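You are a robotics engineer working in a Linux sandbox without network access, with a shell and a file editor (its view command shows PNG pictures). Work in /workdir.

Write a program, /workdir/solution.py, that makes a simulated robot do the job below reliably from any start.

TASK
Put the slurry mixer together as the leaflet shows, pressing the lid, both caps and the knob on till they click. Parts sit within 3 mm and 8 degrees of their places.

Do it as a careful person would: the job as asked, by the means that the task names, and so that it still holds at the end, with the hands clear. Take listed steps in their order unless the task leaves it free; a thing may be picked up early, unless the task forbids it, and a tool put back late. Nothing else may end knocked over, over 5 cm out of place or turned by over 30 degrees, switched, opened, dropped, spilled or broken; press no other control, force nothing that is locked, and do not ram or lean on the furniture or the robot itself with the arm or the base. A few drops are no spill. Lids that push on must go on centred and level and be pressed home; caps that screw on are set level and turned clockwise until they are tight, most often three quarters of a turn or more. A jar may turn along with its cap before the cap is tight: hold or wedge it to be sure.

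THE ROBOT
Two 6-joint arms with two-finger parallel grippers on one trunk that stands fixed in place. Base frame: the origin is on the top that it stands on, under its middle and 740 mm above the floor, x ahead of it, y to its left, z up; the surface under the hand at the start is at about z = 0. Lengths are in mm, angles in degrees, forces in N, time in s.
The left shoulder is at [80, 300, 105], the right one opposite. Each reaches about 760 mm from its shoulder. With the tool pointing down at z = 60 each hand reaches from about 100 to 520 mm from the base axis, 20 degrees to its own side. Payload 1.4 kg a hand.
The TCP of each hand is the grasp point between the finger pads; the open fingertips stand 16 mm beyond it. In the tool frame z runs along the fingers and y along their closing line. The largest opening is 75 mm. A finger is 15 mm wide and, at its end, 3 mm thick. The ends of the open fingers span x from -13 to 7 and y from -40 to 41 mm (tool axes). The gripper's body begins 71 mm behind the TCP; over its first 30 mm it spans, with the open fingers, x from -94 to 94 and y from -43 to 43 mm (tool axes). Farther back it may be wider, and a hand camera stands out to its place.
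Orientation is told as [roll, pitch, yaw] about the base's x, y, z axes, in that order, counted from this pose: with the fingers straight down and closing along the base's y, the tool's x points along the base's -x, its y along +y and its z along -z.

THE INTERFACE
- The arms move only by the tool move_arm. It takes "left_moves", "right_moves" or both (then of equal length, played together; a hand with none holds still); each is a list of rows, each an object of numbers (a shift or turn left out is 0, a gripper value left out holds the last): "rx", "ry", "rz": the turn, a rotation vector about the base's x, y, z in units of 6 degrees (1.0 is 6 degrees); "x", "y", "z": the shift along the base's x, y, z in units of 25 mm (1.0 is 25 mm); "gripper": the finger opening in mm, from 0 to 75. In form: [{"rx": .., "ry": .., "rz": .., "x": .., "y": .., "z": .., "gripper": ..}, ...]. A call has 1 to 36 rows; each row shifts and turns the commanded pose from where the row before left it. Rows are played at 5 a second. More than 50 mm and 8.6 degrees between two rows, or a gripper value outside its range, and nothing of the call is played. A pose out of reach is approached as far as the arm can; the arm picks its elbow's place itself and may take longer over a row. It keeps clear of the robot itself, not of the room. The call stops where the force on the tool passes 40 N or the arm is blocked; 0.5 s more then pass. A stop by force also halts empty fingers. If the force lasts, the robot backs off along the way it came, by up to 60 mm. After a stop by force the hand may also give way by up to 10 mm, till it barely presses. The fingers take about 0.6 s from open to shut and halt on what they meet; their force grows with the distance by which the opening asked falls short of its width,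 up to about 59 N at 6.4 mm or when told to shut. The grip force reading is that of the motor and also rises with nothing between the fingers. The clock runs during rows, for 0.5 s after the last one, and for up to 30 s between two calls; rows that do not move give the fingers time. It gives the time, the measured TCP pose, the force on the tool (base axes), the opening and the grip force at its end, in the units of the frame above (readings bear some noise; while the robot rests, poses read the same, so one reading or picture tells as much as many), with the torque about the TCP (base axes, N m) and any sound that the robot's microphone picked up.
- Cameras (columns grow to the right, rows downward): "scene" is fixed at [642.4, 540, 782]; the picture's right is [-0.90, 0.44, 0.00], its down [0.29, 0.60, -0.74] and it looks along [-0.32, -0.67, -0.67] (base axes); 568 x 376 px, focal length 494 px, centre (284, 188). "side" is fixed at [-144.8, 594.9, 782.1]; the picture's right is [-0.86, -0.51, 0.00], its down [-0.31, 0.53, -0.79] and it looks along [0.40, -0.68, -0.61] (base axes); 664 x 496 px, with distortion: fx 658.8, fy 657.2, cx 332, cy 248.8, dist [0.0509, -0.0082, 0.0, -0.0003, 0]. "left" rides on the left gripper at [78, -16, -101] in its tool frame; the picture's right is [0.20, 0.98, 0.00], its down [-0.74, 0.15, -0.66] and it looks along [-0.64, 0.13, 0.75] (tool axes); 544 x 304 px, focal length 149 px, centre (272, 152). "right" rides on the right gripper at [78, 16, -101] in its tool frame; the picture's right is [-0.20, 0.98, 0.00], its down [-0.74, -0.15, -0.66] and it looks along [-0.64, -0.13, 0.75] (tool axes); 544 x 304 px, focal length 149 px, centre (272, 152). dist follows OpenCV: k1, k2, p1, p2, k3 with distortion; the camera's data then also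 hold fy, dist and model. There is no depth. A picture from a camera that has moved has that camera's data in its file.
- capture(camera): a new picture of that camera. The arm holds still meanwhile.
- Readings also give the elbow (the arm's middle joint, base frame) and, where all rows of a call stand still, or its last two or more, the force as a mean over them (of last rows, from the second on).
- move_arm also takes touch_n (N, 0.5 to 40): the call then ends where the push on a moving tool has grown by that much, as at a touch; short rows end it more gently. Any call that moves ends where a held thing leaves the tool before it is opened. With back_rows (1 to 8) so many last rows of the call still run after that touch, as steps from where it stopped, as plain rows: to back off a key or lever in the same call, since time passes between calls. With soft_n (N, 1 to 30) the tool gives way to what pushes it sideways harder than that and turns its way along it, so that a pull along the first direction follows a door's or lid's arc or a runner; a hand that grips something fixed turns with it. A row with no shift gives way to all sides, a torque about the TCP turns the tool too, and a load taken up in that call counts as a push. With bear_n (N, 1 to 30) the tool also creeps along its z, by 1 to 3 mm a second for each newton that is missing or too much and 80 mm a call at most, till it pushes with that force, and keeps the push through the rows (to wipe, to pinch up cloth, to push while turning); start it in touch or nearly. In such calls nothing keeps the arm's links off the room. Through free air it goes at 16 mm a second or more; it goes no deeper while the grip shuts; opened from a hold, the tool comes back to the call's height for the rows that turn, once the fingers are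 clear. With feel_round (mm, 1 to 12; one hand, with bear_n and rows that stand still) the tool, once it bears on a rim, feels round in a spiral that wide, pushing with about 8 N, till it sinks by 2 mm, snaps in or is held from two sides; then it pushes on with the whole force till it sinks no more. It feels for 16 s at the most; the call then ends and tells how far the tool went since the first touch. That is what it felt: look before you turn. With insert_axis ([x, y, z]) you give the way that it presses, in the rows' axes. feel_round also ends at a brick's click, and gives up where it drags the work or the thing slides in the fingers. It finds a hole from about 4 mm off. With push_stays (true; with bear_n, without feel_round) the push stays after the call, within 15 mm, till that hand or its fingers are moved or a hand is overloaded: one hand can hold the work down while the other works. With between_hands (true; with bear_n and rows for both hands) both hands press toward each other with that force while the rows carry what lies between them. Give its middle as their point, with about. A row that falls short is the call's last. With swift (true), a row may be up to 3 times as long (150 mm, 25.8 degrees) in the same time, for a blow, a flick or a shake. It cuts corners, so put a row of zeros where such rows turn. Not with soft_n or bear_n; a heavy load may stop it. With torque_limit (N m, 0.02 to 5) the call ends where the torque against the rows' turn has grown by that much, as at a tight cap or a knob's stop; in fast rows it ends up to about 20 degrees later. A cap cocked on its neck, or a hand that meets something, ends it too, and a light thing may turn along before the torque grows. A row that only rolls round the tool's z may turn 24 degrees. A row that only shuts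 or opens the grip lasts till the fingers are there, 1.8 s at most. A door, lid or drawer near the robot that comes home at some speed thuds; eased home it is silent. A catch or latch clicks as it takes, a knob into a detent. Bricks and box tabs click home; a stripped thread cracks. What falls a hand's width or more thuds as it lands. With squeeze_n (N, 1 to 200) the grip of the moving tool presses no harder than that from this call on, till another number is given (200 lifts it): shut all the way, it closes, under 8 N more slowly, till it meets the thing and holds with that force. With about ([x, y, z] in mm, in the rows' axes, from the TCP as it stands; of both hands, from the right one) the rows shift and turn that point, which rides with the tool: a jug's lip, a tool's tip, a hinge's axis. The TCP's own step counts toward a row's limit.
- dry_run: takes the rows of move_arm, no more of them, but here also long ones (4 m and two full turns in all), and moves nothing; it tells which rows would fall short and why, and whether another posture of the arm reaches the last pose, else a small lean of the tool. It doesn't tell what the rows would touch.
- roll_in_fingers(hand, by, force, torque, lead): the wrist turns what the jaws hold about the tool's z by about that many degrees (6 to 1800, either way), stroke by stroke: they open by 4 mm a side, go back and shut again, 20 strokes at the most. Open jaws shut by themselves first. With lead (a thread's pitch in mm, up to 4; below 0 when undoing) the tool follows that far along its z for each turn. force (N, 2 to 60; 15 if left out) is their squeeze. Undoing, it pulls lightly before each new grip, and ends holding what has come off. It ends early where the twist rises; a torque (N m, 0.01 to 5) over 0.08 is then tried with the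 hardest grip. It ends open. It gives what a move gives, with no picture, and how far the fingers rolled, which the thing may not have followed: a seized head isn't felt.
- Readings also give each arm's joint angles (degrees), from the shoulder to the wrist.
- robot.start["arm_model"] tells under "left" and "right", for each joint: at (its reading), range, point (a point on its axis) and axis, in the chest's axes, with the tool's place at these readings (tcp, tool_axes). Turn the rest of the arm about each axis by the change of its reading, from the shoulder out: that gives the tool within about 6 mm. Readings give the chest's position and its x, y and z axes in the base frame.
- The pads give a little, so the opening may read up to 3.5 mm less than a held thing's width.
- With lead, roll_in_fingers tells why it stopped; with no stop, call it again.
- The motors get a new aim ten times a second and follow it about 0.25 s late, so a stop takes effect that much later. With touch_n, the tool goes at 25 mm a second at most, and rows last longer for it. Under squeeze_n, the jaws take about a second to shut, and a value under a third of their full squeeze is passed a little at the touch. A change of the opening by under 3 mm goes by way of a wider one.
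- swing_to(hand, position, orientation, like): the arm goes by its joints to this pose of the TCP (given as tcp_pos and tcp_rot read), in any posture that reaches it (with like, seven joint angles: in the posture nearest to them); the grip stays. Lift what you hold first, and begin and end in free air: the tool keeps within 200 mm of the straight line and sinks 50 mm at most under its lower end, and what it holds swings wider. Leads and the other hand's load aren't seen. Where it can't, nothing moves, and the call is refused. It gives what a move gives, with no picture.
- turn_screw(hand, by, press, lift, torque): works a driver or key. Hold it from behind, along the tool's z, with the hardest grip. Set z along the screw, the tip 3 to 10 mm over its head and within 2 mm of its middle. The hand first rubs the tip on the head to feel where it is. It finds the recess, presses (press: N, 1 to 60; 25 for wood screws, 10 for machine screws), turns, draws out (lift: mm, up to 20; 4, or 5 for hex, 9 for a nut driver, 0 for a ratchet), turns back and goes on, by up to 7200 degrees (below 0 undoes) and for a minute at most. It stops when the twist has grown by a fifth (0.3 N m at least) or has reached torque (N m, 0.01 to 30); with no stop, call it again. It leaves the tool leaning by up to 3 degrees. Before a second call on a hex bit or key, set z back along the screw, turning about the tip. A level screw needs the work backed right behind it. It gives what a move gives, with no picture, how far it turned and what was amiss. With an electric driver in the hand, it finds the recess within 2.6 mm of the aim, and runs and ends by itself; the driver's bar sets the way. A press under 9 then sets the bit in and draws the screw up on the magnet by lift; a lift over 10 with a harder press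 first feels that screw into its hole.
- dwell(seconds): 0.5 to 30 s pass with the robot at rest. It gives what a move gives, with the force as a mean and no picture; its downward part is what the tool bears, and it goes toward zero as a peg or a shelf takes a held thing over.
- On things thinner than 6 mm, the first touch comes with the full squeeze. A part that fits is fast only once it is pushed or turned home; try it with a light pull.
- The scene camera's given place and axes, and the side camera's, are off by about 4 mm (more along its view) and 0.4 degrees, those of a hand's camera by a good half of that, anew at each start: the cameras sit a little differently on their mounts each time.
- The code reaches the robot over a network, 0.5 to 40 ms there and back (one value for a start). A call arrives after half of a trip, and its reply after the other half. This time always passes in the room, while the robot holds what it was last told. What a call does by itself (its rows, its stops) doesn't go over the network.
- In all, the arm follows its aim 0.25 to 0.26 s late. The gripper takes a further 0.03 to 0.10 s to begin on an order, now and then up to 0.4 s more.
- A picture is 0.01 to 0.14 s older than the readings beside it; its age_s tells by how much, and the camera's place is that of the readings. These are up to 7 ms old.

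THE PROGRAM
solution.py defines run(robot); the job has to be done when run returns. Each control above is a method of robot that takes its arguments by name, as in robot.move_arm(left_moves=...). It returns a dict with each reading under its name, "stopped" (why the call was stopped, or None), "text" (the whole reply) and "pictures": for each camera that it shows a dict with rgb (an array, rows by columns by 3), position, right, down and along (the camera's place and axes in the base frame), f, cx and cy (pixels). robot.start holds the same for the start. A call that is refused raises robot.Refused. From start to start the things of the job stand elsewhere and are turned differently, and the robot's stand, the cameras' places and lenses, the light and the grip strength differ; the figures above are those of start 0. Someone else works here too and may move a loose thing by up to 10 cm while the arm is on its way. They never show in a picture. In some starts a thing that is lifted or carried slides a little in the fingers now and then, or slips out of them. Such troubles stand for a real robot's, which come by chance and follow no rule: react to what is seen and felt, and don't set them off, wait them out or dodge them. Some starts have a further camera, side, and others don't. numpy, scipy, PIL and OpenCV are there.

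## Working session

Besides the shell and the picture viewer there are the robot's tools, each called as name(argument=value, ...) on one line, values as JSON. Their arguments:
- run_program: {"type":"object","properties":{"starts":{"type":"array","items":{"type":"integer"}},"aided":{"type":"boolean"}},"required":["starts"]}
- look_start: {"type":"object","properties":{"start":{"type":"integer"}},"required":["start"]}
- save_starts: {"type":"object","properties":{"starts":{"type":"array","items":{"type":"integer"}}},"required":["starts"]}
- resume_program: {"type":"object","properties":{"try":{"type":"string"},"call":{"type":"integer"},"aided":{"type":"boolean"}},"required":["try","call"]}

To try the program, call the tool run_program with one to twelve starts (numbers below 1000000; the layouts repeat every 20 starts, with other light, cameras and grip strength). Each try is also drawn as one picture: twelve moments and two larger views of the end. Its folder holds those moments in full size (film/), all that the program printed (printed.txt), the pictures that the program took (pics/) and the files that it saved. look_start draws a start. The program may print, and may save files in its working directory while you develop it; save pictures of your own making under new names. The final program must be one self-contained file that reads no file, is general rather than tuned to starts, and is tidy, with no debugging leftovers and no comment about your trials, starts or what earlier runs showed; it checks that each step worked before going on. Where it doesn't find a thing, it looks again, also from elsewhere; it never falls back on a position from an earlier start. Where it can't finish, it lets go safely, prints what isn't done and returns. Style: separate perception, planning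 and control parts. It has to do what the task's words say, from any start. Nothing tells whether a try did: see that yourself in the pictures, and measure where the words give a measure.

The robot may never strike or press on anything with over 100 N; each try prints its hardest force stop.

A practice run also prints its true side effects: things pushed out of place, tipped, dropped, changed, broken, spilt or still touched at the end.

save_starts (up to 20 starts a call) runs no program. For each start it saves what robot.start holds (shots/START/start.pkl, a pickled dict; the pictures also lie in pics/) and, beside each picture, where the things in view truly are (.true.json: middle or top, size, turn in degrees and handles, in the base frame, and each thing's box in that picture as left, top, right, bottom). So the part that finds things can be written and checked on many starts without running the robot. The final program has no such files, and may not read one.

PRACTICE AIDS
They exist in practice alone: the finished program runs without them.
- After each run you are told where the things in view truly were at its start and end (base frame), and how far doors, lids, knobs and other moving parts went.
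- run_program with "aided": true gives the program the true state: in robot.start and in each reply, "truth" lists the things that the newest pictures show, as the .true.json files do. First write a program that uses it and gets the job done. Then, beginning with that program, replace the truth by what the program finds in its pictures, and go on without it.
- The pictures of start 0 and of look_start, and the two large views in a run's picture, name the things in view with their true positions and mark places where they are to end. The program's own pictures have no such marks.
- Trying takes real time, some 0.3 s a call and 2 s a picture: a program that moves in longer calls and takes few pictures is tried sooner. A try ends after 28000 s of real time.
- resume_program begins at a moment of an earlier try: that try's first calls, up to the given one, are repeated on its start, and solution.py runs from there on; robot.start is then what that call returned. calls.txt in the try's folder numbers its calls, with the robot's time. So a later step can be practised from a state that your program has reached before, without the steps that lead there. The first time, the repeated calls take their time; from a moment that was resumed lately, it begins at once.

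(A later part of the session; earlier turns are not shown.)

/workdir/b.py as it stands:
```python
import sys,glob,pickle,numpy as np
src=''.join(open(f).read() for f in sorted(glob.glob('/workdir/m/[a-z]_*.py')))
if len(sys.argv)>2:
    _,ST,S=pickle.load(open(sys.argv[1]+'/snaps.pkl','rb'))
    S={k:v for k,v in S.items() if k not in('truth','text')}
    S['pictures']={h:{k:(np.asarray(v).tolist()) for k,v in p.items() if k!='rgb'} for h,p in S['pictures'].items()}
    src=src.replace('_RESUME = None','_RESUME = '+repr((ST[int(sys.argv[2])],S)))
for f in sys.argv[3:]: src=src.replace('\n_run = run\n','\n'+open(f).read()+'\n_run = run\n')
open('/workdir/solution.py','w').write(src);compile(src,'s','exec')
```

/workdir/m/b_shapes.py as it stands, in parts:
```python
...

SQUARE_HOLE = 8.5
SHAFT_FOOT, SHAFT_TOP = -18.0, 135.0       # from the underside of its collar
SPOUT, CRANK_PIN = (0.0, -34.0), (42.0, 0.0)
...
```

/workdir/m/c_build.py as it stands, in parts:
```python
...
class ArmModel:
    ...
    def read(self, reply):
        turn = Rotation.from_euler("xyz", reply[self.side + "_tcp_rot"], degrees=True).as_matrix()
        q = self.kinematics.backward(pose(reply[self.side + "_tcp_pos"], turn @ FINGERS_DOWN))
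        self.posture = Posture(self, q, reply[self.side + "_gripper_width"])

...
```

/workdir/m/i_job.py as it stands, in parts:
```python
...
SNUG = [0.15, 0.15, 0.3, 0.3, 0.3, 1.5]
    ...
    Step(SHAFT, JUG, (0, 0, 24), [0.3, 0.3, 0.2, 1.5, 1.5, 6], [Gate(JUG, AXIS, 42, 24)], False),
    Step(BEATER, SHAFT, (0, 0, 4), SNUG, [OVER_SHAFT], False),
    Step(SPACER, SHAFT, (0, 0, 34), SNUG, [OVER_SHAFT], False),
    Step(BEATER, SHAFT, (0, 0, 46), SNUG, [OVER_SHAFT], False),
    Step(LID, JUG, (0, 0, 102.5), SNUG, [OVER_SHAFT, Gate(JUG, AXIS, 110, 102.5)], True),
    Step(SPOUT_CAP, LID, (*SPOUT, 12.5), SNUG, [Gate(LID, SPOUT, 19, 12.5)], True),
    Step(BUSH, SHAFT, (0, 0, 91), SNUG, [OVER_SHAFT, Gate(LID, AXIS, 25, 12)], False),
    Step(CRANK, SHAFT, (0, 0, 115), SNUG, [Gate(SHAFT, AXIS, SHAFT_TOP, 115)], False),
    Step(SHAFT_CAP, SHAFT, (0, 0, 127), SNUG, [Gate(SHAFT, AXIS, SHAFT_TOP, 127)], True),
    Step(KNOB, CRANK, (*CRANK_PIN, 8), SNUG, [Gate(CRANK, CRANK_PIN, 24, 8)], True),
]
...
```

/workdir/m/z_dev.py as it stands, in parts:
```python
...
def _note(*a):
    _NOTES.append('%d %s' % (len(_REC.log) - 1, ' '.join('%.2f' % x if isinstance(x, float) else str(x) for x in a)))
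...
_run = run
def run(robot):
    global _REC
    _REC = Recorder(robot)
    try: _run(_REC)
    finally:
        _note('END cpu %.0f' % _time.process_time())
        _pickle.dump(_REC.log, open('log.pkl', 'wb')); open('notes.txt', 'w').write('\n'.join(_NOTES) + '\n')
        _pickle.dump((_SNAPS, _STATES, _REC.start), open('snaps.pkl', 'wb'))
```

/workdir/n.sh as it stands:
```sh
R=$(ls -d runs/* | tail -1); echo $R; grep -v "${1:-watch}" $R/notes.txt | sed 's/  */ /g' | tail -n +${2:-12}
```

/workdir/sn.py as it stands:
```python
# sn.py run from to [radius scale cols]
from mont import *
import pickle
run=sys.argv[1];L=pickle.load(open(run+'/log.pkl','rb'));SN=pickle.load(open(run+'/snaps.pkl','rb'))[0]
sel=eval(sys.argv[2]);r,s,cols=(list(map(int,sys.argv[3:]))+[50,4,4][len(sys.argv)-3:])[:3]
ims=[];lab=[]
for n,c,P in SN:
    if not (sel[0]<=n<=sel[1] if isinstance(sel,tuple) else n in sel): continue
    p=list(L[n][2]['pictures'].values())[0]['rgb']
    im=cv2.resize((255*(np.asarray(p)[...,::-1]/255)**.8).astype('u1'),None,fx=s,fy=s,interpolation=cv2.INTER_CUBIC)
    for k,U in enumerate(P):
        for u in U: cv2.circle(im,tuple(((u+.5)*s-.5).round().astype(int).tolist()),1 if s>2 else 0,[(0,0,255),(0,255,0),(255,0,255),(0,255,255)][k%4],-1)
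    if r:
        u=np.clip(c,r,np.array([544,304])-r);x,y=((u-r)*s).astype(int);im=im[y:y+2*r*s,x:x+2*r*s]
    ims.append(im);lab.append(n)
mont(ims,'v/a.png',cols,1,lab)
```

```bash
cd /workdir && sh n.sh "settle" 1
```

```text
runs/015_start0
0 SAVE 7 cpu 1
0 grasp crank 12.23 16.26 tilt -20 [ 42. 42. 78. 74. 105. -43.] [ 9. -23. 119. 77. 72. 109.]
3 confirm crank 0.46 [-2.43 1.23 0. -0. -0. 0.04]
4 down [-1.65 -0.98 -1.74 -0.61 0.56 -0. ]
6 confirm crank 0.48 [-0.37 -0.37 0. 0. -0. -0.43]
7 down [-0.79 1.25 0.62 -0.06 -0.04 0.14]
9 grip 20.70 35.10
18 watch [ 0.14 0.01 -0.01 -0.04 0.08 0.04] lid 0.69 [-0.01 -0.08 -0.51 -0.33 0.02 0.64] jug 0.31 [ 0.97 -0.74 -0.04 -0.03 -0.11 -0.48] shaft 0.46 [-0.08 0.14 0.16 0.54 -0.53 0.51] crank 0.53 [ 1.91 -0.83 -1.35 -3.07 0.12 1.15]
21 watch [ 0.25 0.06 0.02 -0.04 0.16 0. ] lid 0.67 [-0.02 -0.08 -0.59 -0.27 0.18 0.19] jug 0.36 [ 0.87 -0.68 -0.28 -0.11 -0.17 0.21] shaft 0.48 [ 0.04 -0.1 0.11 0.4 -0.53 0.57] crank 0.55 [-0.57 0.66 0.89 2.08 1.2 0.26]
21 lined [-0.85 -0.18 8.47] miss [-0.97 0.22 -0.74 -0.26 0.34 0.16]
27 watch [ 0.17 0.02 0.01 -0.02 -0.02 0.02] lid 0.65 [-0.02 -0.08 -0.51 -0.34 0.25 0.42] jug 0.22 [ 0.11 -0.49 -0.26 -0.12 -0.09 -0.19] shaft 0.48 [ 0.1 -0.13 0.1 0.29 -0.47 0.71] crank 0.56 [ 0.07 -0.22 -0.22 -0.97 -0.4 -0.58]
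27 lined [-0.65 -0.64 3.6 ] miss [-0.07 0.7 0.55 0.08 0.19 0.11]
28 in [ -0.06 1.18 -21.36] miss [ 0.79 -0.32 3.62 0.2 -1.05 -0.05] [-0.6, -0.3, 1.4]
30 watch [ 0.26 -0.06 -0.01 0.23 0.23 -0.04] lid 0.68 [ 0.02 -0.06 -0.34 0.02 0.19 0.93] jug 0.34 [-1.03 0.17 0.35 0.12 0.09 -0.07] shaft 0.11 [-0.04 -0.17 0.12 -0.19 -0.38 0.7 ] crank 0.49 [ 0.45 -0.17 -0.5 -0.13 -1.07 1.73]
30 seen [ 0.39 0.01 -21.72] [([242.0, -194.0, 151.0], -105.0, 3, [138.0, 163.0])]
34 watch [ 0.15 -0.04 -0.04 0.1 0.18 0.1 ] lid 0.67 [ 0.01 -0.09 -0.37 -0.08 0.11 0.95] jug 0.37 [-0.26 0.46 0.19 0.01 -0.05 0.21] shaft 0.08 [ 0.01 -0.23 0.09 -0.47 0.09 0.71]
34 placed crank 0.35 [([242.0, -196.0, 149.0], -106.0, 6, [134.0, 165.0])] [([241.0, -196.0, 55.0], -107.0, 0, [0.0, 110.0])]
37 SAVE 8 cpu 4
37 grasp shaft cap 25.13 25.14 tilt 25 [12. 27. 97. 30. 91. -1.] [ 34. -24. 111. 66. 90. -2.]
40 confirm shaft cap 0.74 [-0.22 0.3 0. 0. 0. 0.01]
41 down [ 1.19 0.1 0.93 0.27 -0.16 -0.01]
42 confirm shaft cap 0.61 [ 0.07 -0.07 0. 0. -0. 0. ]
43 down [ 1.33 0.56 1.26 0.27 -0.16 -0.01]
45 grip 19.80 35.10
52 watch [-0.31 -0.03 -0.05 -0. -0.4 0.1 ] lid 0.72 [ 0.09 0.05 -0.13 0.03 -0.31 0.15] jug 0.11 [-0.19 -0.14 0.42 -0.15 0.1 0.41] shaft 0.09 [-0.2 -0.09 0.1 -0.28 -0.04 -1.97] shaft cap 0.70 [ 0.42 0.72 0.76 -1.78 -0.23 0.07]
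55 watch [-0.22 -0.06 -0.07 0.01 -0.31 0.09] lid 0.70 [-0. 0.05 -0.17 0.08 -0.43 0.03] jug 0.24 [ 0.52 0.13 0.23 -0.01 -0.01 -0.04] shaft 0.09 [-0.26 0.08 0.16 -0.13 -0.01 -1.92] shaft cap 0.73 [-0.22 -0.2 0.17 -0.98 0.09 0.1 ]
55 lined [0.81 0.19 9.61] miss [-0.28 -1.03 1.67 0.1 -0.48 -0.16]
58 watch [-0.16 -0.07 -0.07 0.06 -0.15 0.03] lid 0.70 [ 0.11 0.06 -0.3 0.15 -0.33 0.06] jug 0.32 [-0.79 -0.15 0.14 -0.01 0.06 -0.08] shaft 0.08 [-0.31 -0.04 0.17 -0.16 0.12 -1.13] shaft cap 0.72 [-0.22 -0.14 0.08 -0.73 0.23 0.1 ]
58 lined [0.93 0.44 2.7 ] miss [ 0.16 -0.42 -0.24 -0.04 -0.11 0.16]
61 watch [-0.04 -0.07 -0.08 0.03 0.06 -0.02] lid 0.72 [ 0.07 0.05 -0.29 0.11 -0.37 0.27] jug 0.23 [ 0.27 0.3 -0.02 -0.05 0.05 -0.06] shaft 0.08 [-0.24 0.01 0.14 0.02 0.05 -0.95] shaft cap 0.71 [-0.03 -0.23 -0.08 -0.71 -0.5 0.01]
61 lined [0.18 0.46 4.28] miss [ 0.15 -0.52 1.26 0.33 -0.32 -0.06]
62 in [-1.96 0.29 -7.6 ] miss [ 0.7 1.5 5.29 0.78 -0.65 -0.02] [-0.7, -1.5, 3.5]
64 watch [-0.2 0.03 0. -0.1 -0.21 0.12] lid 0.72 [ 0.03 0.02 -0.28 0.05 -0.38 0.26] jug 0.36 [-0.17 -0.71 -0.17 0.06 -0. 0.26] shaft 0.01 [-0.1 0.07 0.12 -0.36 -0.22 -1.38] shaft cap 0.56 [ 0.21 0.2 0.1 0.03 0.58 -0.16]
64 seen [-1.24 0.29 -7.07] [([249.0, -177.0, 159.0], -104.0, 5, [150.0, 168.0])]
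65 press 8 [-0.65 -0.36 -7.81] [-0.2, -0.5, 5.0] 0
66 TEXT heard: snap
66 press 14 [ 0.55 -1.3 -9.46] [1.5, -0.4, 11.0] 1
71 watch [-0.14 0.07 -0.04 -0.12 0.03 -0.06] lid 0.75 [ 0.1 -0.01 -0.24 0.09 -0.18 -0.14] jug 0.29 [-0.79 0.36 -0.3 0.03 0.04 -0.08] shaft 0.05 [ 0.04 0.13 0.03 -0.01 -0.28 -3.06]
71 placed shaft cap 0.75 [([247.0, -176.0, 158.0], -104.0, 0, [150.0, 166.0])] [([241.0, -196.0, 55.0], -107.0, 0, [0.0, 110.0])]
73 SAVE 9 cpu 7
73 grasp knob 24.33 25.16 tilt 30 [ 57. -3. 133. 19. 89. -3.] [ 27. -35. 117. 67. 90. -2.]
76 confirm knob 0.81 [-0.34 -0.94 -0. 0. -0. -0.01]
77 down [-0.64 0.04 0.06 0.16 0.12 -0.07]
78 confirm knob 0.68 [0.46 0.26 0. 0. 0. 0.27]
79 down [-0.47 0.56 0.04 -0.01 0.23 -0.07]
80 grip 21.00 33.90
87 watch [ 0.03 -0.04 -0.08 -0.05 0.23 -0.03] lid 0.70 [-0.01 0.01 -0.04 0.13 0.05 0.52] jug 0.28 [ 1.05 0.76 0.32 0.01 0.02 -0.12] shaft 0.02 [ 0.04 0.18 0.03 -0.01 -0.13 0.25] knob 0.60 [-0.11 -0.16 -0.04 -1.34 -0.94 -0.05]
90 watch [ 0.11 -0.05 -0.08 -0.08 0.39 -0.03] lid 0.69 [ 0.03 0. -0.04 0.14 0.1 0.63] jug 0.42 [-0.09 0.15 0.15 0.07 0.06 -0.1 ] shaft 0.02 [-0.1 0.11 -0. -0.03 -0.03 0.83] knob 0.59 [-0.05 -0.09 0.1 -0.86 -0.09 0.21]
90 lined [ 1.47 -1.18 9.06] miss [-1.59 -1.21 0.81 -0.04 -0.52 0.03]
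95 watch [ 0.14 -0.07 -0.11 -0.1 0.45 -0.08] lid 0.66 [ 0.02 0.02 -0.12 0.17 0.08 0.51] jug 0.52 [-0.36 0.3 0.18 0.1 0.08 -0.06] shaft 0.04 [-0.28 0.16 0.05 -0.03 -0.03 0.71] knob 0.58 [-0.01 -0.1 0.08 -0.69 -0.23 -0.2 ]
95 lined [ 0.25 -0.47 3. ] miss [-0.36 0.19 0.05 -0.01 -0.02 0.16]
96 in [ -0.09 -0.37 -18.56] miss [-0.63 0.14 2.37 0.04 -0.66 0.01] [-0.9, -0.4, -0.2]
98 watch [ 0.34 -0.05 -0.08 -0.14 0.78 -0.31] lid 0.67 [-0.02 -0.01 -0.38 0.1 0.24 0.17] jug 0.33 [-0.84 -0.3 -0.2 0.11 0.26 -0.04] shaft 0.05 [-0.42 0.18 0.14 0. 0.2 -0.84] knob 0.50 [-0.3 -0.43 0.32 0.11 0.1 0.02]
98 seen [ 0.35 2.1 -17.96] [([236.0, -218.0, 158.0], -116.0, 4, [143.0, 173.0])]
99 TEXT heard: snap
99 press 8 [ 2.77 -0.49 -19.99] [1.2, 2.0, 6.8] 1
104 watch [ 0.14 -0.08 -0.05 -0.04 0.37 -0.38] lid 0.68 [-0.07 -0.02 -0.13 0.03 0.01 0.1 ] jug 0.35 [-0.17 -0.21 -0.12 -0.01 -0.1 0.34] shaft 0.03 [ 0.01 0.09 -0. -0.03 -0.39 1.96]
104 placed knob 0.34 [([234.0, -217.0, 160.0], -115.0, 1, [145.0, 174.0])] [([241.0, -196.0, 55.0], -107.0, 0, [0.0, 110.0])]
106 END cpu 10
```

View /workdir/runs/015_start0/film.png

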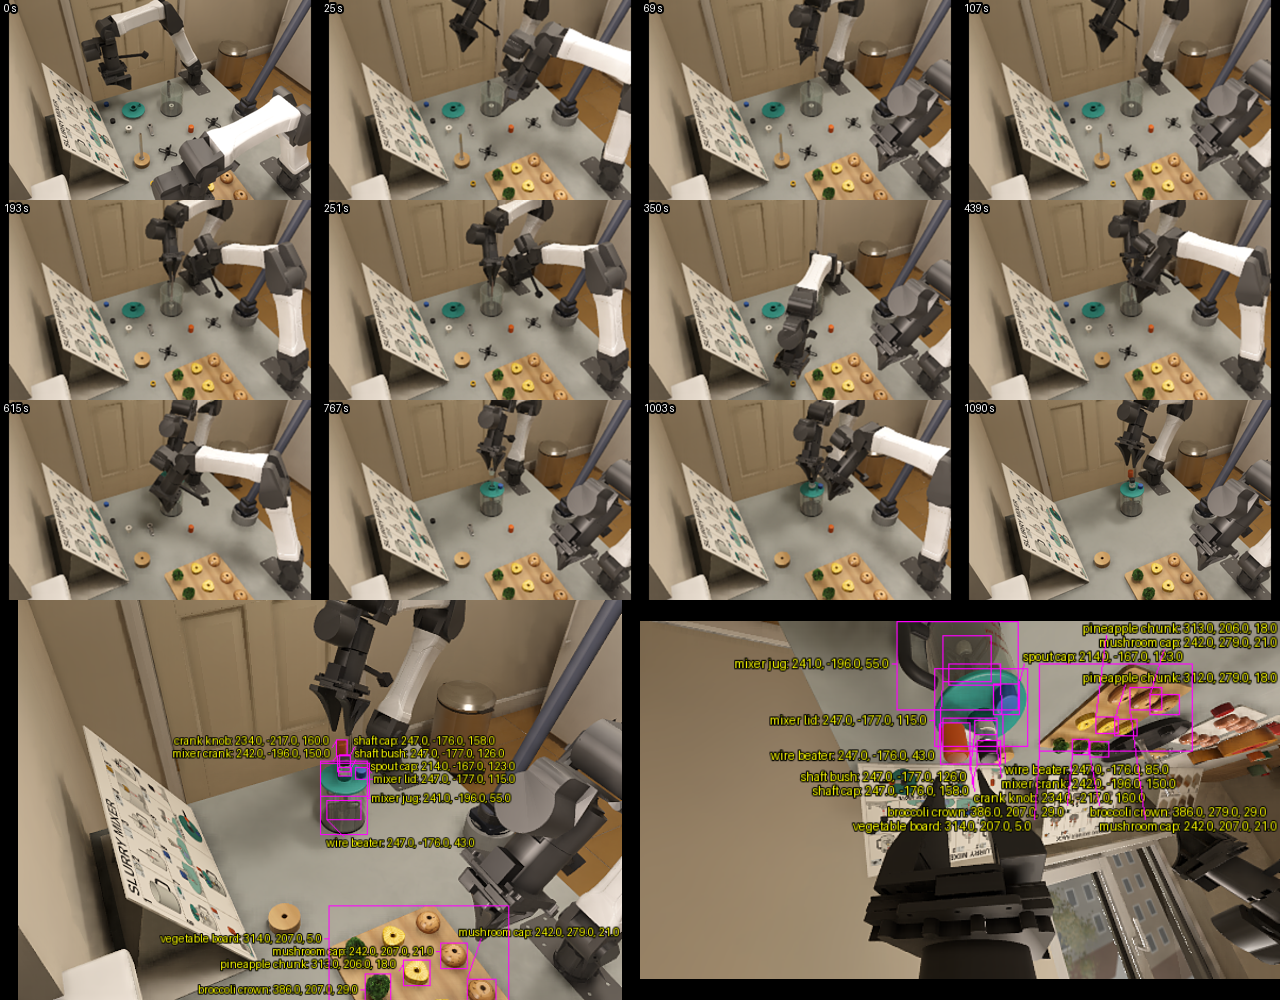

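```bash
cd /workdir && python3 sn.py runs/015_start0 [26,27,33,34,60,61,70,71,94,95,103,104] 55 4 4
```

```text
(no output)
```

View /workdir/v/a.png

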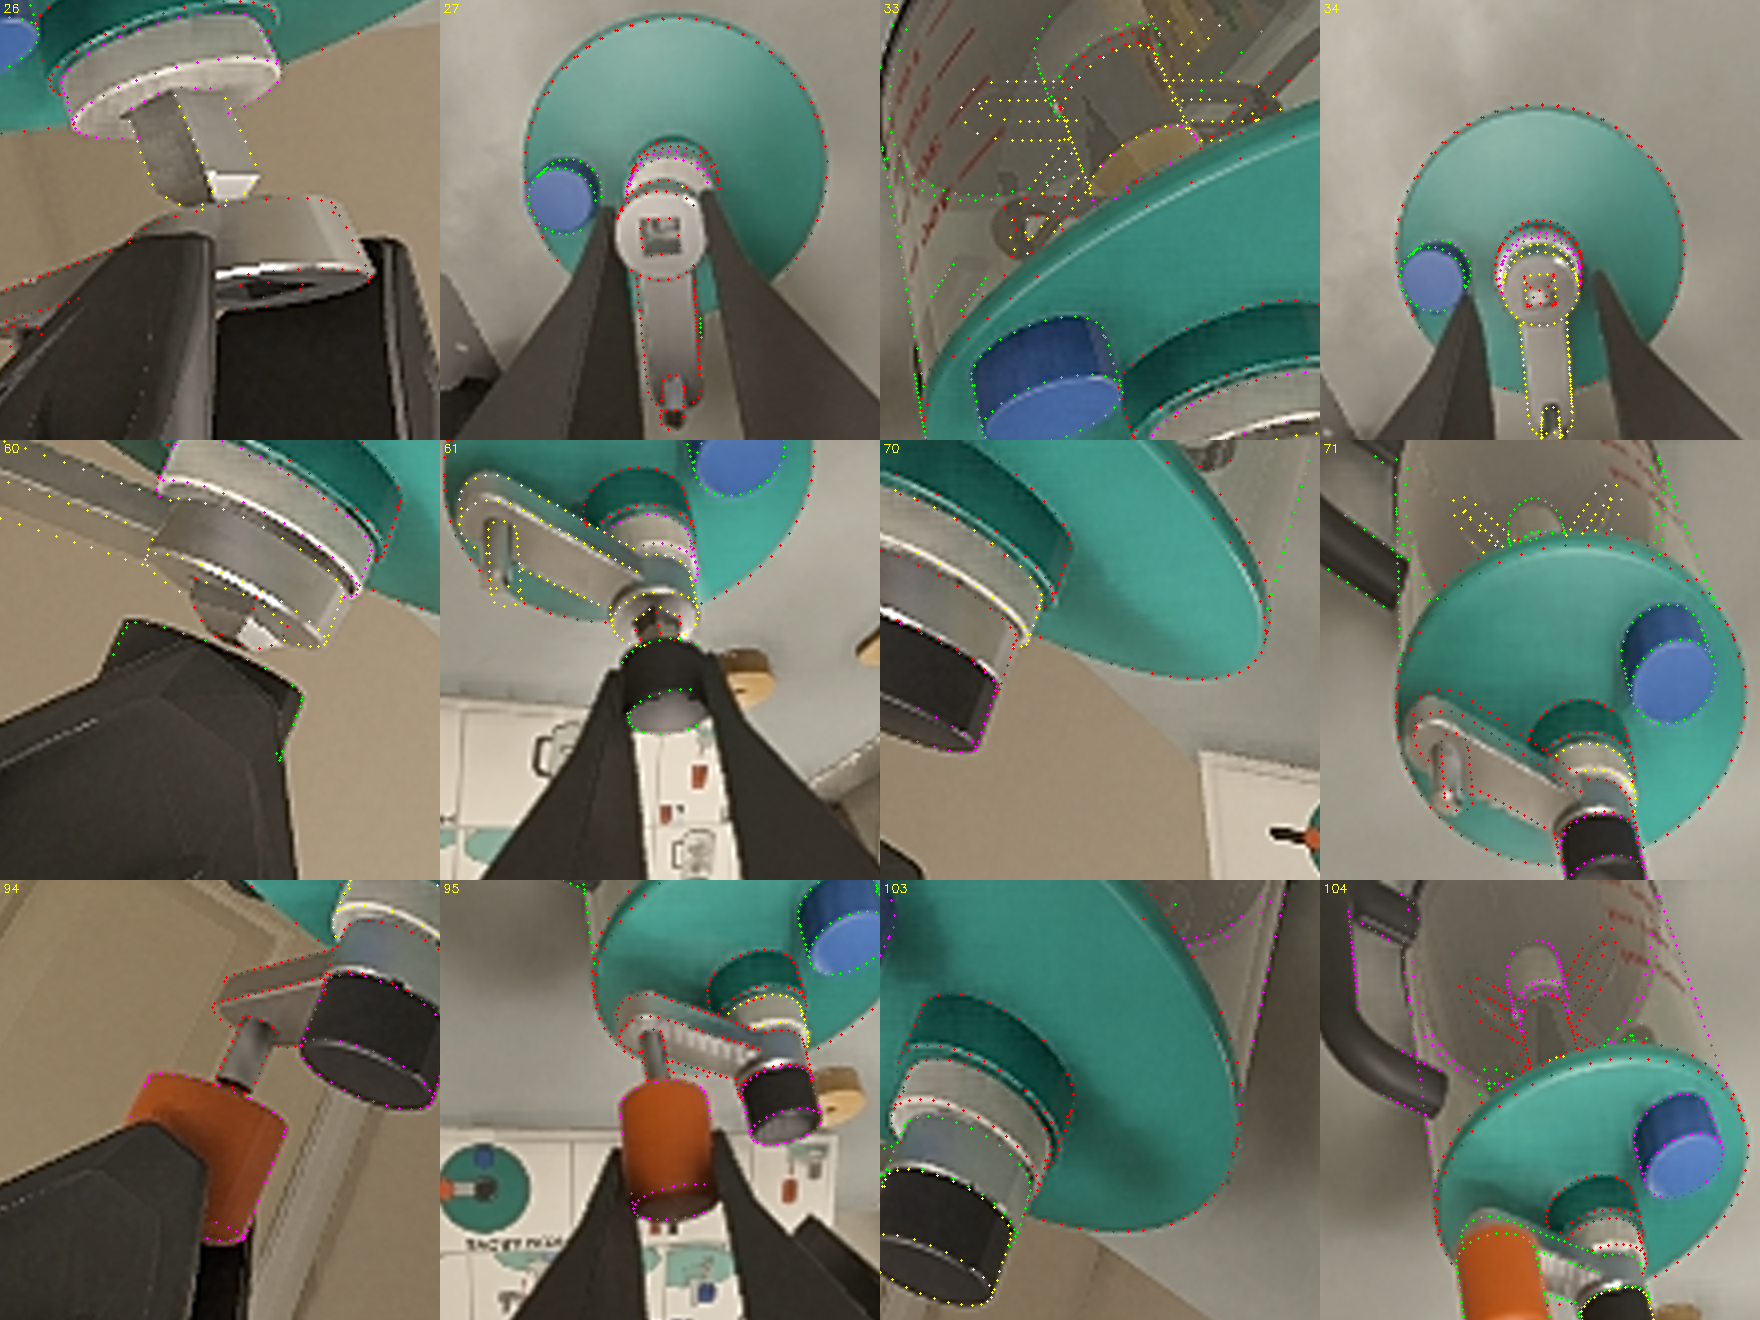

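```bash
cd /workdir && mkdir -p bak && cp -r m bak/m1 && python3 - <<'E'
p='/workdir/m/b_shapes.py';s=open(p).read()
s=s.replace("SQUARE_HOLE = 8.5","SQUARE_HOLE = 9.0");open(p,'w').write(s)
p='/workdir/m/i_job.py';s=open(p).read()
s=s.replace("(0, 0, 91), SNUG","(0, 0, 90.5), SNUG").replace("(0, 0, 115), SNUG","(0, 0, 114.5), [0.2, 0.2, 0.3, 0.5, 3, 2]").replace("(0, 0, 127)","(0, 0, 126.5)").replace("(*CRANK_PIN, 8)","(*CRANK_PIN, 7.5)").replace("(0, 0, 34)","(0, 0, 34.7)").replace("(0, 0, 46)","(0, 0, 46.4)").replace("(0, 0, 4), SNUG","(0, 0, 4.3), SNUG")
open(p,'w').write(s)
p='/workdir/m/z_dev.py';s=open(p).read()
s=s.replace("    try: _run(_REC)\n","    try: _run(_REC)\n    except Exception as e:\n        import traceback; _note('CRASH', traceback.format_exc()[-900:]); print('CRASH', repr(e))\n")
open(p,'w').write(s)
E
python3 b.py
```

```text
(no output)
```

run_program(starts=[1,2,3,4,5,6,7,8], aided=true)

```text
start 1: the program ran to its end; ended at 587 s after 231 calls; force stops 0; side effects: none; picture: runs/016_start1/film.png
truly, at the start (base frame, mm): mixer jug middle [356.0, -135.0, 55.0], turned -90.0 degrees; square shaft middle [468.0, -10.0, 81.0], turned -95.0 degrees; wire beater middle [184.0, -87.0, 15.0], turned -106.0 degrees; beater spacer middle [306.0, -251.0, 6.0], turned 53.0 degrees; wire beater middle [288.0, 13.0, 15.0], turned -94.0 degrees; shaft bush middle [482.0, -225.0, 12.0], turned -23.0 degrees; mixer crank middle [409.0, -288.0, 12.0], turned -150.0 degrees; mixer lid middle [206.0, -257.0, 13.0], turned -116.0 degrees; shaft cap middle [120.0, 48.0, 8.0], turned -12.0 degrees; crank knob middle [377.0, -15.0, 14.0], turned 129.0 degrees; spout cap middle [438.0, -97.0, 8.0], turned -129.0 degrees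; broccoli crown middle [386.0, 279.0, 29.0], turned -146.0 degrees; broccoli crown middle [386.0, 207.0, 29.0], turned -99.0 degrees; pineapple chunk middle [312.0, 279.0, 18.0], turned -177.0 degrees; pineapple chunk middle [313.0, 206.0, 18.0], turned -130.0 degrees; vegetable board middle [314.0, 207.0, 5.0], turned -90.0 degrees
truly, at the end (base frame, mm): mixer jug middle [356.0, -135.0, 55.0], turned -90.0 degrees; square shaft middle [356.0, -115.0, 83.0], turned -90.0 degrees; wire beater middle [357.0, -115.0, 43.0], turned -90.0 degrees; beater spacer middle [357.0, -115.0, 65.0], turned 89.0 degrees; wire beater middle [357.0, -114.0, 85.0], turned -90.0 degrees; shaft bush middle [482.0, -225.0, 12.0], turned -23.0 degrees; mixer crank middle [409.0, -288.0, 12.0], turned -150.0 degrees; mixer lid middle [356.0, -115.0, 115.0], turned -90.0 degrees; shaft cap middle [120.0, 48.0, 8.0], turned -12.0 degrees; crank knob middle [377.0, -15.0, 14.0], turned 129.0 degrees; spout cap middle [438.0, -97.0, 8.0], turned -129.0 degrees; shaft stand middle [468.0, -10.0, 11.0], turned -95.0 degrees; mixer leaflet middle [615.0, -140.0, 133.0], turned -90.0 degrees; broccoli crown middle [386.0, 135.0, 29.0], turned -52.0 degrees; pineapple chunk middle [312.0, 279.0, 18.0], turned -177.0 degrees; broccoli crown middle [386.0, 279.0, 29.0], turned -146.0 degrees
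CRASH Setback('the spout cap is no longer there')

start 2: the program ran to its end; ended at 326 s after 114 calls; force stops 0; side effects: none; picture: runs/016_start2/film.png
truly, at the start (base frame, mm): mixer jug middle [439.0, -149.0, 55.0], turned 114.0 degrees; square shaft middle [471.0, -11.0, 81.0], turned -67.0 degrees; wire beater middle [191.0, -73.0, 15.0], turned -79.0 degrees; beater spacer middle [125.0, -242.0, 6.0], turned 92.0 degrees; wire beater middle [364.0, 13.0, 15.0], turned -58.0 degrees; shaft bush middle [311.0, -111.0, 12.0], turned -148.0 degrees; mixer crank middle [311.0, -290.0, 12.0], turned -89.0 degrees; mixer lid middle [435.0, -316.0, 13.0], turned 112.0 degrees; shaft cap middle [248.0, -147.0, 8.0], turned -37.0 degrees; crank knob middle [168.0, -225.0, 14.0], turned 119.0 degrees; spout cap middle [266.0, 42.0, 8.0], turned -59.0 degrees; broccoli crown middle [386.0, 279.0, 29.0], turned -146.0 degrees; broccoli crown middle [386.0, 207.0, 29.0], turned -99.0 degrees; pineapple chunk middle [312.0, 279.0, 18.0], turned -177.0 degrees; pineapple chunk middle [313.0, 206.0, 18.0], turned -130.0 degrees; vegetable board middle [314.0, 207.0, 5.0], turned -90.0 degrees
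truly, at the end (base frame, mm): mixer jug middle [440.0, -149.0, 55.0], turned 114.0 degrees; square shaft middle [448.0, -167.0, 83.0], turned -66.0 degrees; wire beater middle [191.0, -73.0, 15.0], turned -79.0 degrees; beater spacer middle [125.0, -242.0, 6.0], turned 92.0 degrees; wire beater middle [448.0, -167.0, 43.0], turned -66.0 degrees; shaft bush middle [311.0, -111.0, 12.0], turned -148.0 degrees; mixer crank middle [311.0, -290.0, 12.0], turned -89.0 degrees; mixer lid middle [435.0, -316.0, 13.0], turned 112.0 degrees; shaft cap middle [248.0, -147.0, 8.0], turned -37.0 degrees; crank knob middle [168.0, -225.0, 14.0], turned 119.0 degrees; spout cap middle [266.0, 42.0, 8.0], turned -59.0 degrees; pineapple chunk middle [312.0, 279.0, 18.0], turned -177.0 degrees; broccoli crown middle [386.0, 279.0, 29.0], turned -146.0 degrees; mushroom cap middle [242.0, 279.0, 21.0], turned 121.0 degrees; pineapple chunk middle [313.0, 206.0, 18.0], turned -130.0 degrees; broccoli crown middle [386.0, 207.0, 29.0], turned -99.0 degrees
CRASH Setback("stopped in row 32 (right hand): the arm was blocked (arm near the robot's body); the commanded pose is now the measured one")

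start 3: the program ran to its end; ended at 368 s after 149 calls; force stops 0; side effects: none; picture: runs/016_start3/film.png
truly, at the start (base frame, mm): mixer jug middle [360.0, -135.0, 55.0], turned -90.0 degrees; square shaft middle [479.0, -51.0, 81.0], turned -89.0 degrees; wire beater middle [205.0, -5.0, 15.0], turned -66.0 degrees; beater spacer middle [196.0, -137.0, 6.0], turned 168.0 degrees; wire beater middle [378.0, 33.0, 15.0], turned -77.0 degrees; shaft bush middle [167.0, -236.0, 12.0], turned -55.0 degrees; mixer crank middle [261.0, -121.0, 12.0], turned -163.0 degrees; mixer lid middle [348.0, -284.0, 13.0], turned -7.0 degrees; shaft cap middle [484.0, -202.0, 8.0], turned 123.0 degrees; crank knob middle [85.0, -134.0, 14.0], turned -43.0 degrees; spout cap middle [219.0, -222.0, 8.0], turned -74.0 degrees; broccoli crown middle [386.0, 279.0, 29.0], turned -146.0 degrees; broccoli crown middle [386.0, 207.0, 29.0], turned -99.0 degrees; pineapple chunk middle [312.0, 279.0, 18.0], turned -177.0 degrees; pineapple chunk middle [313.0, 206.0, 18.0], turned -130.0 degrees; vegetable board middle [314.0, 207.0, 5.0], turned -90.0 degrees
truly, at the end (base frame, mm): mixer jug middle [360.0, -135.0, 55.0], turned -90.0 degrees; square shaft middle [360.0, -115.0, 83.0], turned -89.0 degrees; wire beater middle [360.0, -115.0, 43.0], turned -90.0 degrees; beater spacer middle [361.0, -115.0, 65.0], turned -179.0 degrees; wire beater middle [312.0, -1.0, 15.0], turned -78.0 degrees; shaft bush middle [167.0, -236.0, 12.0], turned -55.0 degrees; mixer crank middle [261.0, -121.0, 12.0], turned -163.0 degrees; mixer lid middle [348.0, -284.0, 13.0], turned -7.0 degrees; shaft cap middle [484.0, -202.0, 8.0], turned 123.0 degrees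; crank knob middle [85.0, -134.0, 14.0], turned -43.0 degrees; spout cap middle [219.0, -222.0, 8.0], turned -74.0 degrees; broccoli crown middle [386.0, 135.0, 29.0], turned -52.0 degrees; pineapple chunk middle [314.0, 133.0, 18.0], turned -83.0 degrees; shaft stand middle [479.0, -52.0, 11.0], turned -90.0 degrees; mushroom cap middle [242.0, 135.0, 21.0], turned -145.0 degrees; broccoli crown middle [386.0, 207.0, 29.0], turned -99.0 degrees
CRASH Setback('the beater is no longer there')

start 4: the program ran to its end; ended at 809 s after 320 calls; force stops 0; side effects: none; picture: runs/016_start4/film.png
truly, at the start (base frame, mm): mixer jug middle [445.0, -138.0, 55.0], turned -100.0 degrees; square shaft middle [416.0, 8.0, 81.0], turned -79.0 degrees; wire beater middle [126.0, -144.0, 15.0], turned 165.0 degrees; beater spacer middle [256.0, -145.0, 6.0], turned 0.0 degrees; wire beater middle [326.0, 39.0, 15.0], turned -6.0 degrees; shaft bush middle [270.0, -45.0, 12.0], turned -85.0 degrees; mixer crank middle [233.0, -262.0, 12.0], turned 109.0 degrees; mixer lid middle [346.0, -287.0, 13.0], turned -99.0 degrees; shaft cap middle [135.0, -240.0, 8.0], turned 41.0 degrees; crank knob middle [330.0, -123.0, 14.0], turned 34.0 degrees; spout cap middle [491.0, -326.0, 8.0], turned 77.0 degrees; broccoli crown middle [386.0, 279.0, 29.0], turned -146.0 degrees; broccoli crown middle [386.0, 207.0, 29.0], turned -99.0 degrees; pineapple chunk middle [312.0, 279.0, 18.0], turned -177.0 degrees; pineapple chunk middle [313.0, 206.0, 18.0], turned -130.0 degrees; vegetable board middle [314.0, 207.0, 5.0], turned -90.0 degrees
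truly, at the end (base frame, mm): mixer jug middle [445.0, -138.0, 55.0], turned -100.0 degrees; square shaft middle [449.0, -118.0, 83.0], turned -98.0 degrees; wire beater middle [449.0, -118.0, 43.0], turned 82.0 degrees; beater spacer middle [449.0, -118.0, 65.0], turned -8.0 degrees; wire beater middle [449.0, -118.0, 85.0], turned -10.0 degrees; shaft bush middle [449.0, -118.0, 126.0], turned -97.0 degrees; mixer crank middle [233.0, -262.0, 12.0], turned 109.0 degrees; mixer lid middle [449.0, -118.0, 115.0], turned -100.0 degrees; shaft cap middle [135.0, -240.0, 8.0], turned 41.0 degrees; crank knob middle [330.0, -123.0, 14.0], turned 34.0 degrees; spout cap middle [416.0, -112.0, 123.0], turned 98.0 degrees; pineapple chunk middle [312.0, 279.0, 18.0], turned -177.0 degrees; broccoli crown middle [386.0, 279.0, 29.0], turned -146.0 degrees; pineapple chunk middle [313.0, 206.0, 18.0], turned -130.0 degrees; broccoli crown middle [386.0, 207.0, 29.0], turned -99.0 degrees; mushroom cap middle [242.0, 207.0, 21.0], turned 168.0 degrees
CRASH Setback('the crank is no longer there')

start 5: the program ran to its end; ended at 361 s after 128 calls; force stops 0; side effects: mx shaft is still touched; picture: runs/016_start5/film.png
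truly, at the start (base frame, mm): mixer jug middle [357.0, -224.0, 55.0], turned -94.0 degrees; square shaft middle [473.0, -46.0, 81.0], turned -98.0 degrees; wire beater middle [155.0, -130.0, 15.0], turned -25.0 degrees; beater spacer middle [483.0, -160.0, 6.0], turned -63.0 degrees; wire beater middle [285.0, -73.0, 15.0], turned -29.0 degrees; shaft bush middle [121.0, -448.0, 12.0], turned 140.0 degrees; mixer crank middle [191.0, -380.0, 12.0], turned -10.0 degrees; mixer lid middle [395.0, -384.0, 13.0], turned 169.0 degrees; shaft cap middle [307.0, -322.0, 8.0], turned -89.0 degrees; crank knob middle [381.0, -104.0, 14.0], turned 13.0 degrees; spout cap middle [265.0, -290.0, 8.0], turned 45.0 degrees; skewer rack middle [361.0, 345.0, 94.0], turned -90.0 degrees; broccoli crown middle [386.0, 179.0, 29.0], turned -146.0 degrees; pineapple chunk middle [312.0, 179.0, 18.0], turned -177.0 degrees; steel skewer middle [411.0, 483.0, 90.0], turned -90.0 degrees; broccoli crown middle [386.0, 107.0, 29.0], turned -99.0 degrees
truly, at the end (base frame, mm): mixer jug middle [357.0, -222.0, 55.0], turned -96.0 degrees; square shaft middle [364.0, -202.0, 82.0], turned -95.0 degrees; wire beater middle [155.0, -130.0, 15.0], turned -25.0 degrees; beater spacer middle [483.0, -160.0, 6.0], turned -63.0 degrees; wire beater middle [285.0, -73.0, 15.0], turned -29.0 degrees; shaft bush middle [121.0, -448.0, 12.0], turned 140.0 degrees; mixer crank middle [191.0, -380.0, 12.0], turned -10.0 degrees; mixer lid middle [395.0, -384.0, 13.0], turned 169.0 degrees; shaft cap middle [307.0, -322.0, 8.0], turned -89.0 degrees; crank knob middle [381.0, -104.0, 14.0], turned 13.0 degrees; spout cap middle [265.0, -290.0, 8.0], turned 45.0 degrees; shaft stand middle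 [472.0, -47.0, 11.0], turned -98.0 degrees; broccoli crown middle [386.0, 35.0, 29.0], turned -52.0 degrees; pineapple chunk middle [314.0, 33.0, 18.0], turned -83.0 degrees; mixer leaflet middle [630.0, -235.0, 133.0], turned -90.0 degrees; broccoli crown middle [386.0, 107.0, 29.0], turned -99.0 degrees
CRASH Setback('the shaft does not go on')

start 6: the program ran to its end; ended at 328 s after 119 calls; force stops 0; side effects: none; picture: runs/016_start6/film.png
truly, at the start (base frame, mm): mixer jug middle [372.0, -133.0, 55.0], turned -88.0 degrees; square shaft middle [471.0, 53.0, 81.0], turned -80.0 degrees; wire beater middle [251.0, -42.0, 15.0], turned -14.0 degrees; beater spacer middle [470.0, -105.0, 6.0], turned -144.0 degrees; wire beater middle [367.0, 26.0, 15.0], turned -166.0 degrees; shaft bush middle [290.0, -194.0, 12.0], turned -69.0 degrees; mixer crank middle [168.0, -223.0, 12.0], turned 48.0 degrees; mixer lid middle [450.0, -284.0, 13.0], turned -178.0 degrees; shaft cap middle [291.0, -236.0, 8.0], turned -170.0 degrees; crank knob middle [364.0, -306.0, 14.0], turned 34.0 degrees; spout cap middle [246.0, 49.0, 8.0], turned 28.0 degrees; broccoli crown middle [386.0, 279.0, 29.0], turned -146.0 degrees; broccoli crown middle [386.0, 207.0, 29.0], turned -99.0 degrees; pineapple chunk middle [312.0, 279.0, 18.0], turned -177.0 degrees; pineapple chunk middle [313.0, 206.0, 18.0], turned -130.0 degrees; vegetable board middle [314.0, 207.0, 5.0], turned -90.0 degrees
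truly, at the end (base frame, mm): mixer jug middle [372.0, -133.0, 55.0], turned -88.0 degrees; square shaft middle [371.0, -113.0, 83.0], turned -85.0 degrees; wire beater middle [251.0, -42.0, 15.0], turned -14.0 degrees; beater spacer middle [470.0, -105.0, 6.0], turned -144.0 degrees; wire beater middle [371.0, -113.0, 43.0], turned -177.0 degrees; shaft bush middle [290.0, -194.0, 12.0], turned -69.0 degrees; mixer crank middle [168.0, -223.0, 12.0], turned 48.0 degrees; mixer lid middle [450.0, -284.0, 13.0], turned -178.0 degrees; shaft cap middle [291.0, -236.0, 8.0], turned -170.0 degrees; crank knob middle [364.0, -306.0, 14.0], turned 34.0 degrees; spout cap middle [246.0, 49.0, 8.0], turned 28.0 degrees; mixer leaflet middle [630.0, -135.0, 133.0], turned -90.0 degrees; shaft stand middle [470.0, 56.0, 11.0], turned -81.0 degrees; broccoli crown middle [386.0, 279.0, 29.0], turned -146.0 degrees; pineapple chunk middle [312.0, 279.0, 18.0], turned -177.0 degrees; mushroom cap middle [242.0, 279.0, 21.0], turned 121.0 degrees
CRASH Setback('the spacer is no longer there')

start 7: the program ran to its end; ended at 473 s after 156 calls; force stops 0; side effects: mx shaft is still touched; picture: runs/016_start7/film.png
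truly, at the start (base frame, mm): mixer jug middle [348.0, -127.0, 55.0], turned -160.0 degrees; square shaft middle [461.0, -2.0, 81.0], turned -67.0 degrees; wire beater middle [187.0, 29.0, 15.0], turned 172.0 degrees; beater spacer middle [205.0, -310.0, 6.0], turned 176.0 degrees; wire beater middle [324.0, 19.0, 15.0], turned 61.0 degrees; shaft bush middle [154.0, -318.0, 12.0], turned 97.0 degrees; mixer crank middle [146.0, -69.0, 12.0], turned 56.0 degrees; mixer lid middle [326.0, -287.0, 13.0], turned -132.0 degrees; shaft cap middle [214.0, -94.0, 8.0], turned -87.0 degrees; crank knob middle [181.0, -144.0, 14.0], turned -143.0 degrees; spout cap middle [80.0, -181.0, 8.0], turned 8.0 degrees; broccoli crown middle [386.0, 279.0, 29.0], turned -146.0 degrees; broccoli crown middle [386.0, 207.0, 29.0], turned -99.0 degrees; pineapple chunk middle [312.0, 279.0, 18.0], turned -177.0 degrees; pineapple chunk middle [313.0, 206.0, 18.0], turned -130.0 degrees; vegetable board middle [314.0, 207.0, 5.0], turned -90.0 degrees
truly, at the end (base frame, mm): mixer jug middle [348.0, -127.0, 55.0], turned -160.0 degrees; square shaft middle [371.0, -118.0, 83.0], turned -68.0 degrees; wire beater middle [187.0, 29.0, 15.0], turned 172.0 degrees; beater spacer middle [205.0, -310.0, 6.0], turned 176.0 degrees; wire beater middle [324.0, 19.0, 15.0], turned 61.0 degrees; shaft bush middle [154.0, -318.0, 12.0], turned 97.0 degrees; mixer crank middle [146.0, -69.0, 12.0], turned 56.0 degrees; mixer lid middle [326.0, -287.0, 13.0], turned -132.0 degrees; shaft cap middle [214.0, -94.0, 8.0], turned -87.0 degrees; crank knob middle [181.0, -144.0, 14.0], turned -143.0 degrees; spout cap middle [80.0, -181.0, 8.0], turned 8.0 degrees; shaft stand middle [460.0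, -1.0, 11.0], turned -67.0 degrees; mixer leaflet middle [623.0, -108.0, 133.0], turned -92.0 degrees; broccoli crown middle [386.0, 135.0, 29.0], turned -52.0 degrees; pineapple chunk middle [314.0, 133.0, 18.0], turned -83.0 degrees; broccoli crown middle [386.0, 207.0, 29.0], turned -99.0 degrees
CRASH Setback('the shaft does not go on')

start 8: the program ran to its end; ended at 168 s after 53 calls; force stops 0; side effects: mx shaft is still touched; picture: runs/016_start8/film.png
truly, at the start (base frame, mm): mixer jug middle [373.0, -123.0, 55.0], turned 75.0 degrees; square shaft middle [467.0, 46.0, 81.0], turned -90.0 degrees; wire beater middle [120.0, 3.0, 15.0], turned 97.0 degrees; beater spacer middle [399.0, 31.0, 6.0], turned -78.0 degrees; wire beater middle [130.0, -106.0, 15.0], turned -17.0 degrees; shaft bush middle [273.0, -140.0, 12.0], turned -56.0 degrees; mixer crank middle [125.0, -196.0, 12.0], turned 40.0 degrees; mixer lid middle [343.0, -288.0, 13.0], turned 95.0 degrees; shaft cap middle [214.0, -136.0, 8.0], turned 180.0 degrees; crank knob middle [239.0, 48.0, 14.0], turned -177.0 degrees; spout cap middle [233.0, -235.0, 8.0], turned -179.0 degrees; broccoli crown middle [386.0, 279.0, 29.0], turned -146.0 degrees; broccoli crown middle [386.0, 207.0, 29.0], turned -99.0 degrees; pineapple chunk middle [312.0, 279.0, 18.0], turned -177.0 degrees; pineapple chunk middle [313.0, 206.0, 18.0], turned -130.0 degrees; vegetable board middle [314.0, 207.0, 5.0], turned -90.0 degrees
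truly, at the end (base frame, mm): mixer jug middle [373.0, -123.0, 55.0], turned 75.0 degrees; square shaft middle [467.0, 46.0, 81.0], turned -103.0 degrees; wire beater middle [120.0, 3.0, 15.0], turned 97.0 degrees; beater spacer middle [399.0, 31.0, 6.0], turned -78.0 degrees; wire beater middle [130.0, -106.0, 15.0], turned -17.0 degrees; shaft bush middle [273.0, -140.0, 12.0], turned -56.0 degrees; mixer crank middle [125.0, -196.0, 12.0], turned 40.0 degrees; mixer lid middle [343.0, -288.0, 13.0], turned 95.0 degrees; shaft cap middle [214.0, -136.0, 8.0], turned 180.0 degrees; crank knob middle [239.0, 48.0, 14.0], turned -177.0 degrees; spout cap middle [233.0, -235.0, 8.0], turned -179.0 degrees; shaft stand middle [467.0, 46.0, 11.0], turned -90.0 degrees; broccoli crown middle [386.0, 135.0, 29.0], turned -52.0 degrees; mixer leaflet middle [625.0, -43.0, 133.0], turned -92.0 degrees; broccoli crown middle [386.0, 207.0, 29.0], turned -99.0 degrees; pineapple chunk middle [314.0, 133.0, 18.0], turned -83.0 degrees
CRASH Setback("the way is out of the arm's reach")
```

```bash
cd /workdir; for r in runs/016*; do echo $r; grep -B4 CRASH $r/notes.txt | cut -c1-250| sed 's/  */ /g'; done
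```

```text
runs/016_start1
229 down [-1.26 0.76 -2.89 -0. 0.31 -0.07]
230 settle [-1.07 0.07 -0.88 -0.02 -0.04 0.11]
231 confirm spout cap 0.20 [0.07 1.1 0. 0. 0. 0.05]
231 confirm spout cap 0.20 [ 0.11 1.05 0. 0. 0. -3.72]
231 CRASH Traceback (most recent call last):
runs/016_start2
110 placed beater 0.26 [([191.0, -73.0, 15.0], -79.0, 0, [0.0, 30.0]), ([448.0, -167.0, 43.0], -66.0, 0, [28.0, 59.0])] [([440.0, -149.0, 55.0], 114.0, 0, [0.0, 110.0])]
112 SAVE 2 cpu 58
112 grasp spacer 13.95 12.92 tilt -25 [ 80. -10. 149. 65. 106. -38.] [ 32. 20. 90. 65. 114. -112.]
114 TEXT stops so far: 1 stopped in row 32 (right hand): the arm was blocked (arm near the robot's body); the commanded pose is now the measured one
114 CRASH step, self.fetch(part, step))
runs/016_start3
147 confirm beater 0.68 [-0.88 0.51 0. -0. -0. 0.03]
148 down [ 0.24 -0.66 0.09 -0.15 0.05 -0.2 ]
149 confirm beater 0.01 [1.27 1.13 0. 0. 0. 2.19]
149 confirm beater 0.03 [ 1.41 4.86 -0. -0. 0. 13.48]
149 CRASH Traceback (most recent call last):
runs/016_start4
318 confirm crank 0.44 [-1.57 2.11 0. -0. -0. -0.64]
319 down [ 0.55 -0.88 0.19 -0.37 -0.69 0.01]
320 confirm crank 0.40 [0.04 0. 0. 0. 0. 0.44]
320 confirm crank 0.40 [ 0.04 -0.02 0. 0. 0. 0.48]
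320 CRASH Traceback (most recent call last):
runs/016_start5
125 lined [ 0.2 -0.2 2.76] miss [-0.38 -0.3 -0.62 -0.06 0.09 -0.01]
126 in [-2.44 19.9 0.56] miss [ 9.7 -0.21 22.51 0.25 -4.33 -0.31] [-0.5, -0.4, 8.5]
128 watch [ 0.26 0. -0.04 0.02 0.58 -0.02] jug 0.47 [ 0.4 -0.02 -0.35 0.05 -0. -0.08] shaft 0.30 [-3.26 1.44 1.08 -0.3 1.63 -2.53]
128 seen [ 0.96 19.03 1.95] [([364.0, -202.0, 82.0], -95.0, 5, [5.0, 160.0])]
128 CRASH Traceback (most recent call last):
runs/016_start6
117 confirm spacer 0.72 [ 0.26 3.43 0. 0. -0. 0.67]
118 down [ 0.6 -0.16 1.23 0.25 -0.32 -0.24]
119 confirm spacer 0.42 [-0.73 -0.72 0. 0. 0. -0.39]
119 confirm spacer 0.41 [-0.76 -0.77 0. -0. 0. -1.42]
119 CRASH Traceback (most recent call last):
runs/016_start7
153 lined [ 2.92 1.38 -0.45] miss [-1.75 -1.45 -1.59 -0.39 0.37 -0.14]
154 in [-17.68 -2.27 -1.82] miss [ 8.21 4.08 20.21 1.65 -3.26 -0.04] [0.5, 0.7, 5.6]
156 watch [ 0.05 0.04 0.07 0.07 -0.04 -0.05] jug 0.34 [ 0.95 -0.87 -0.31 -0.06 -0.2 -0.4 ] shaft 0.21 [-1.22 -2.89 0.26 -1.41 0.38 -1.15]
156 seen [-17.06 2.51 -1.11] [([371.0, -118.0, 83.0], -68.0, 5, [6.0, 160.0])]
156 CRASH Traceback (most recent call last):
runs/016_start8
50 confirm shaft 0.60 [-0.24 -0.47 0. 0.24 0.19 -7.88]
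51 down [ 1.35 0.57 3.85 0.38 -0.48 0.05]
52 settle [-0.39 0.26 -1.06 0.13 -0. 0.09]
53 grip 7.40 36.70
53 CRASH Traceback (most recent call last):
```

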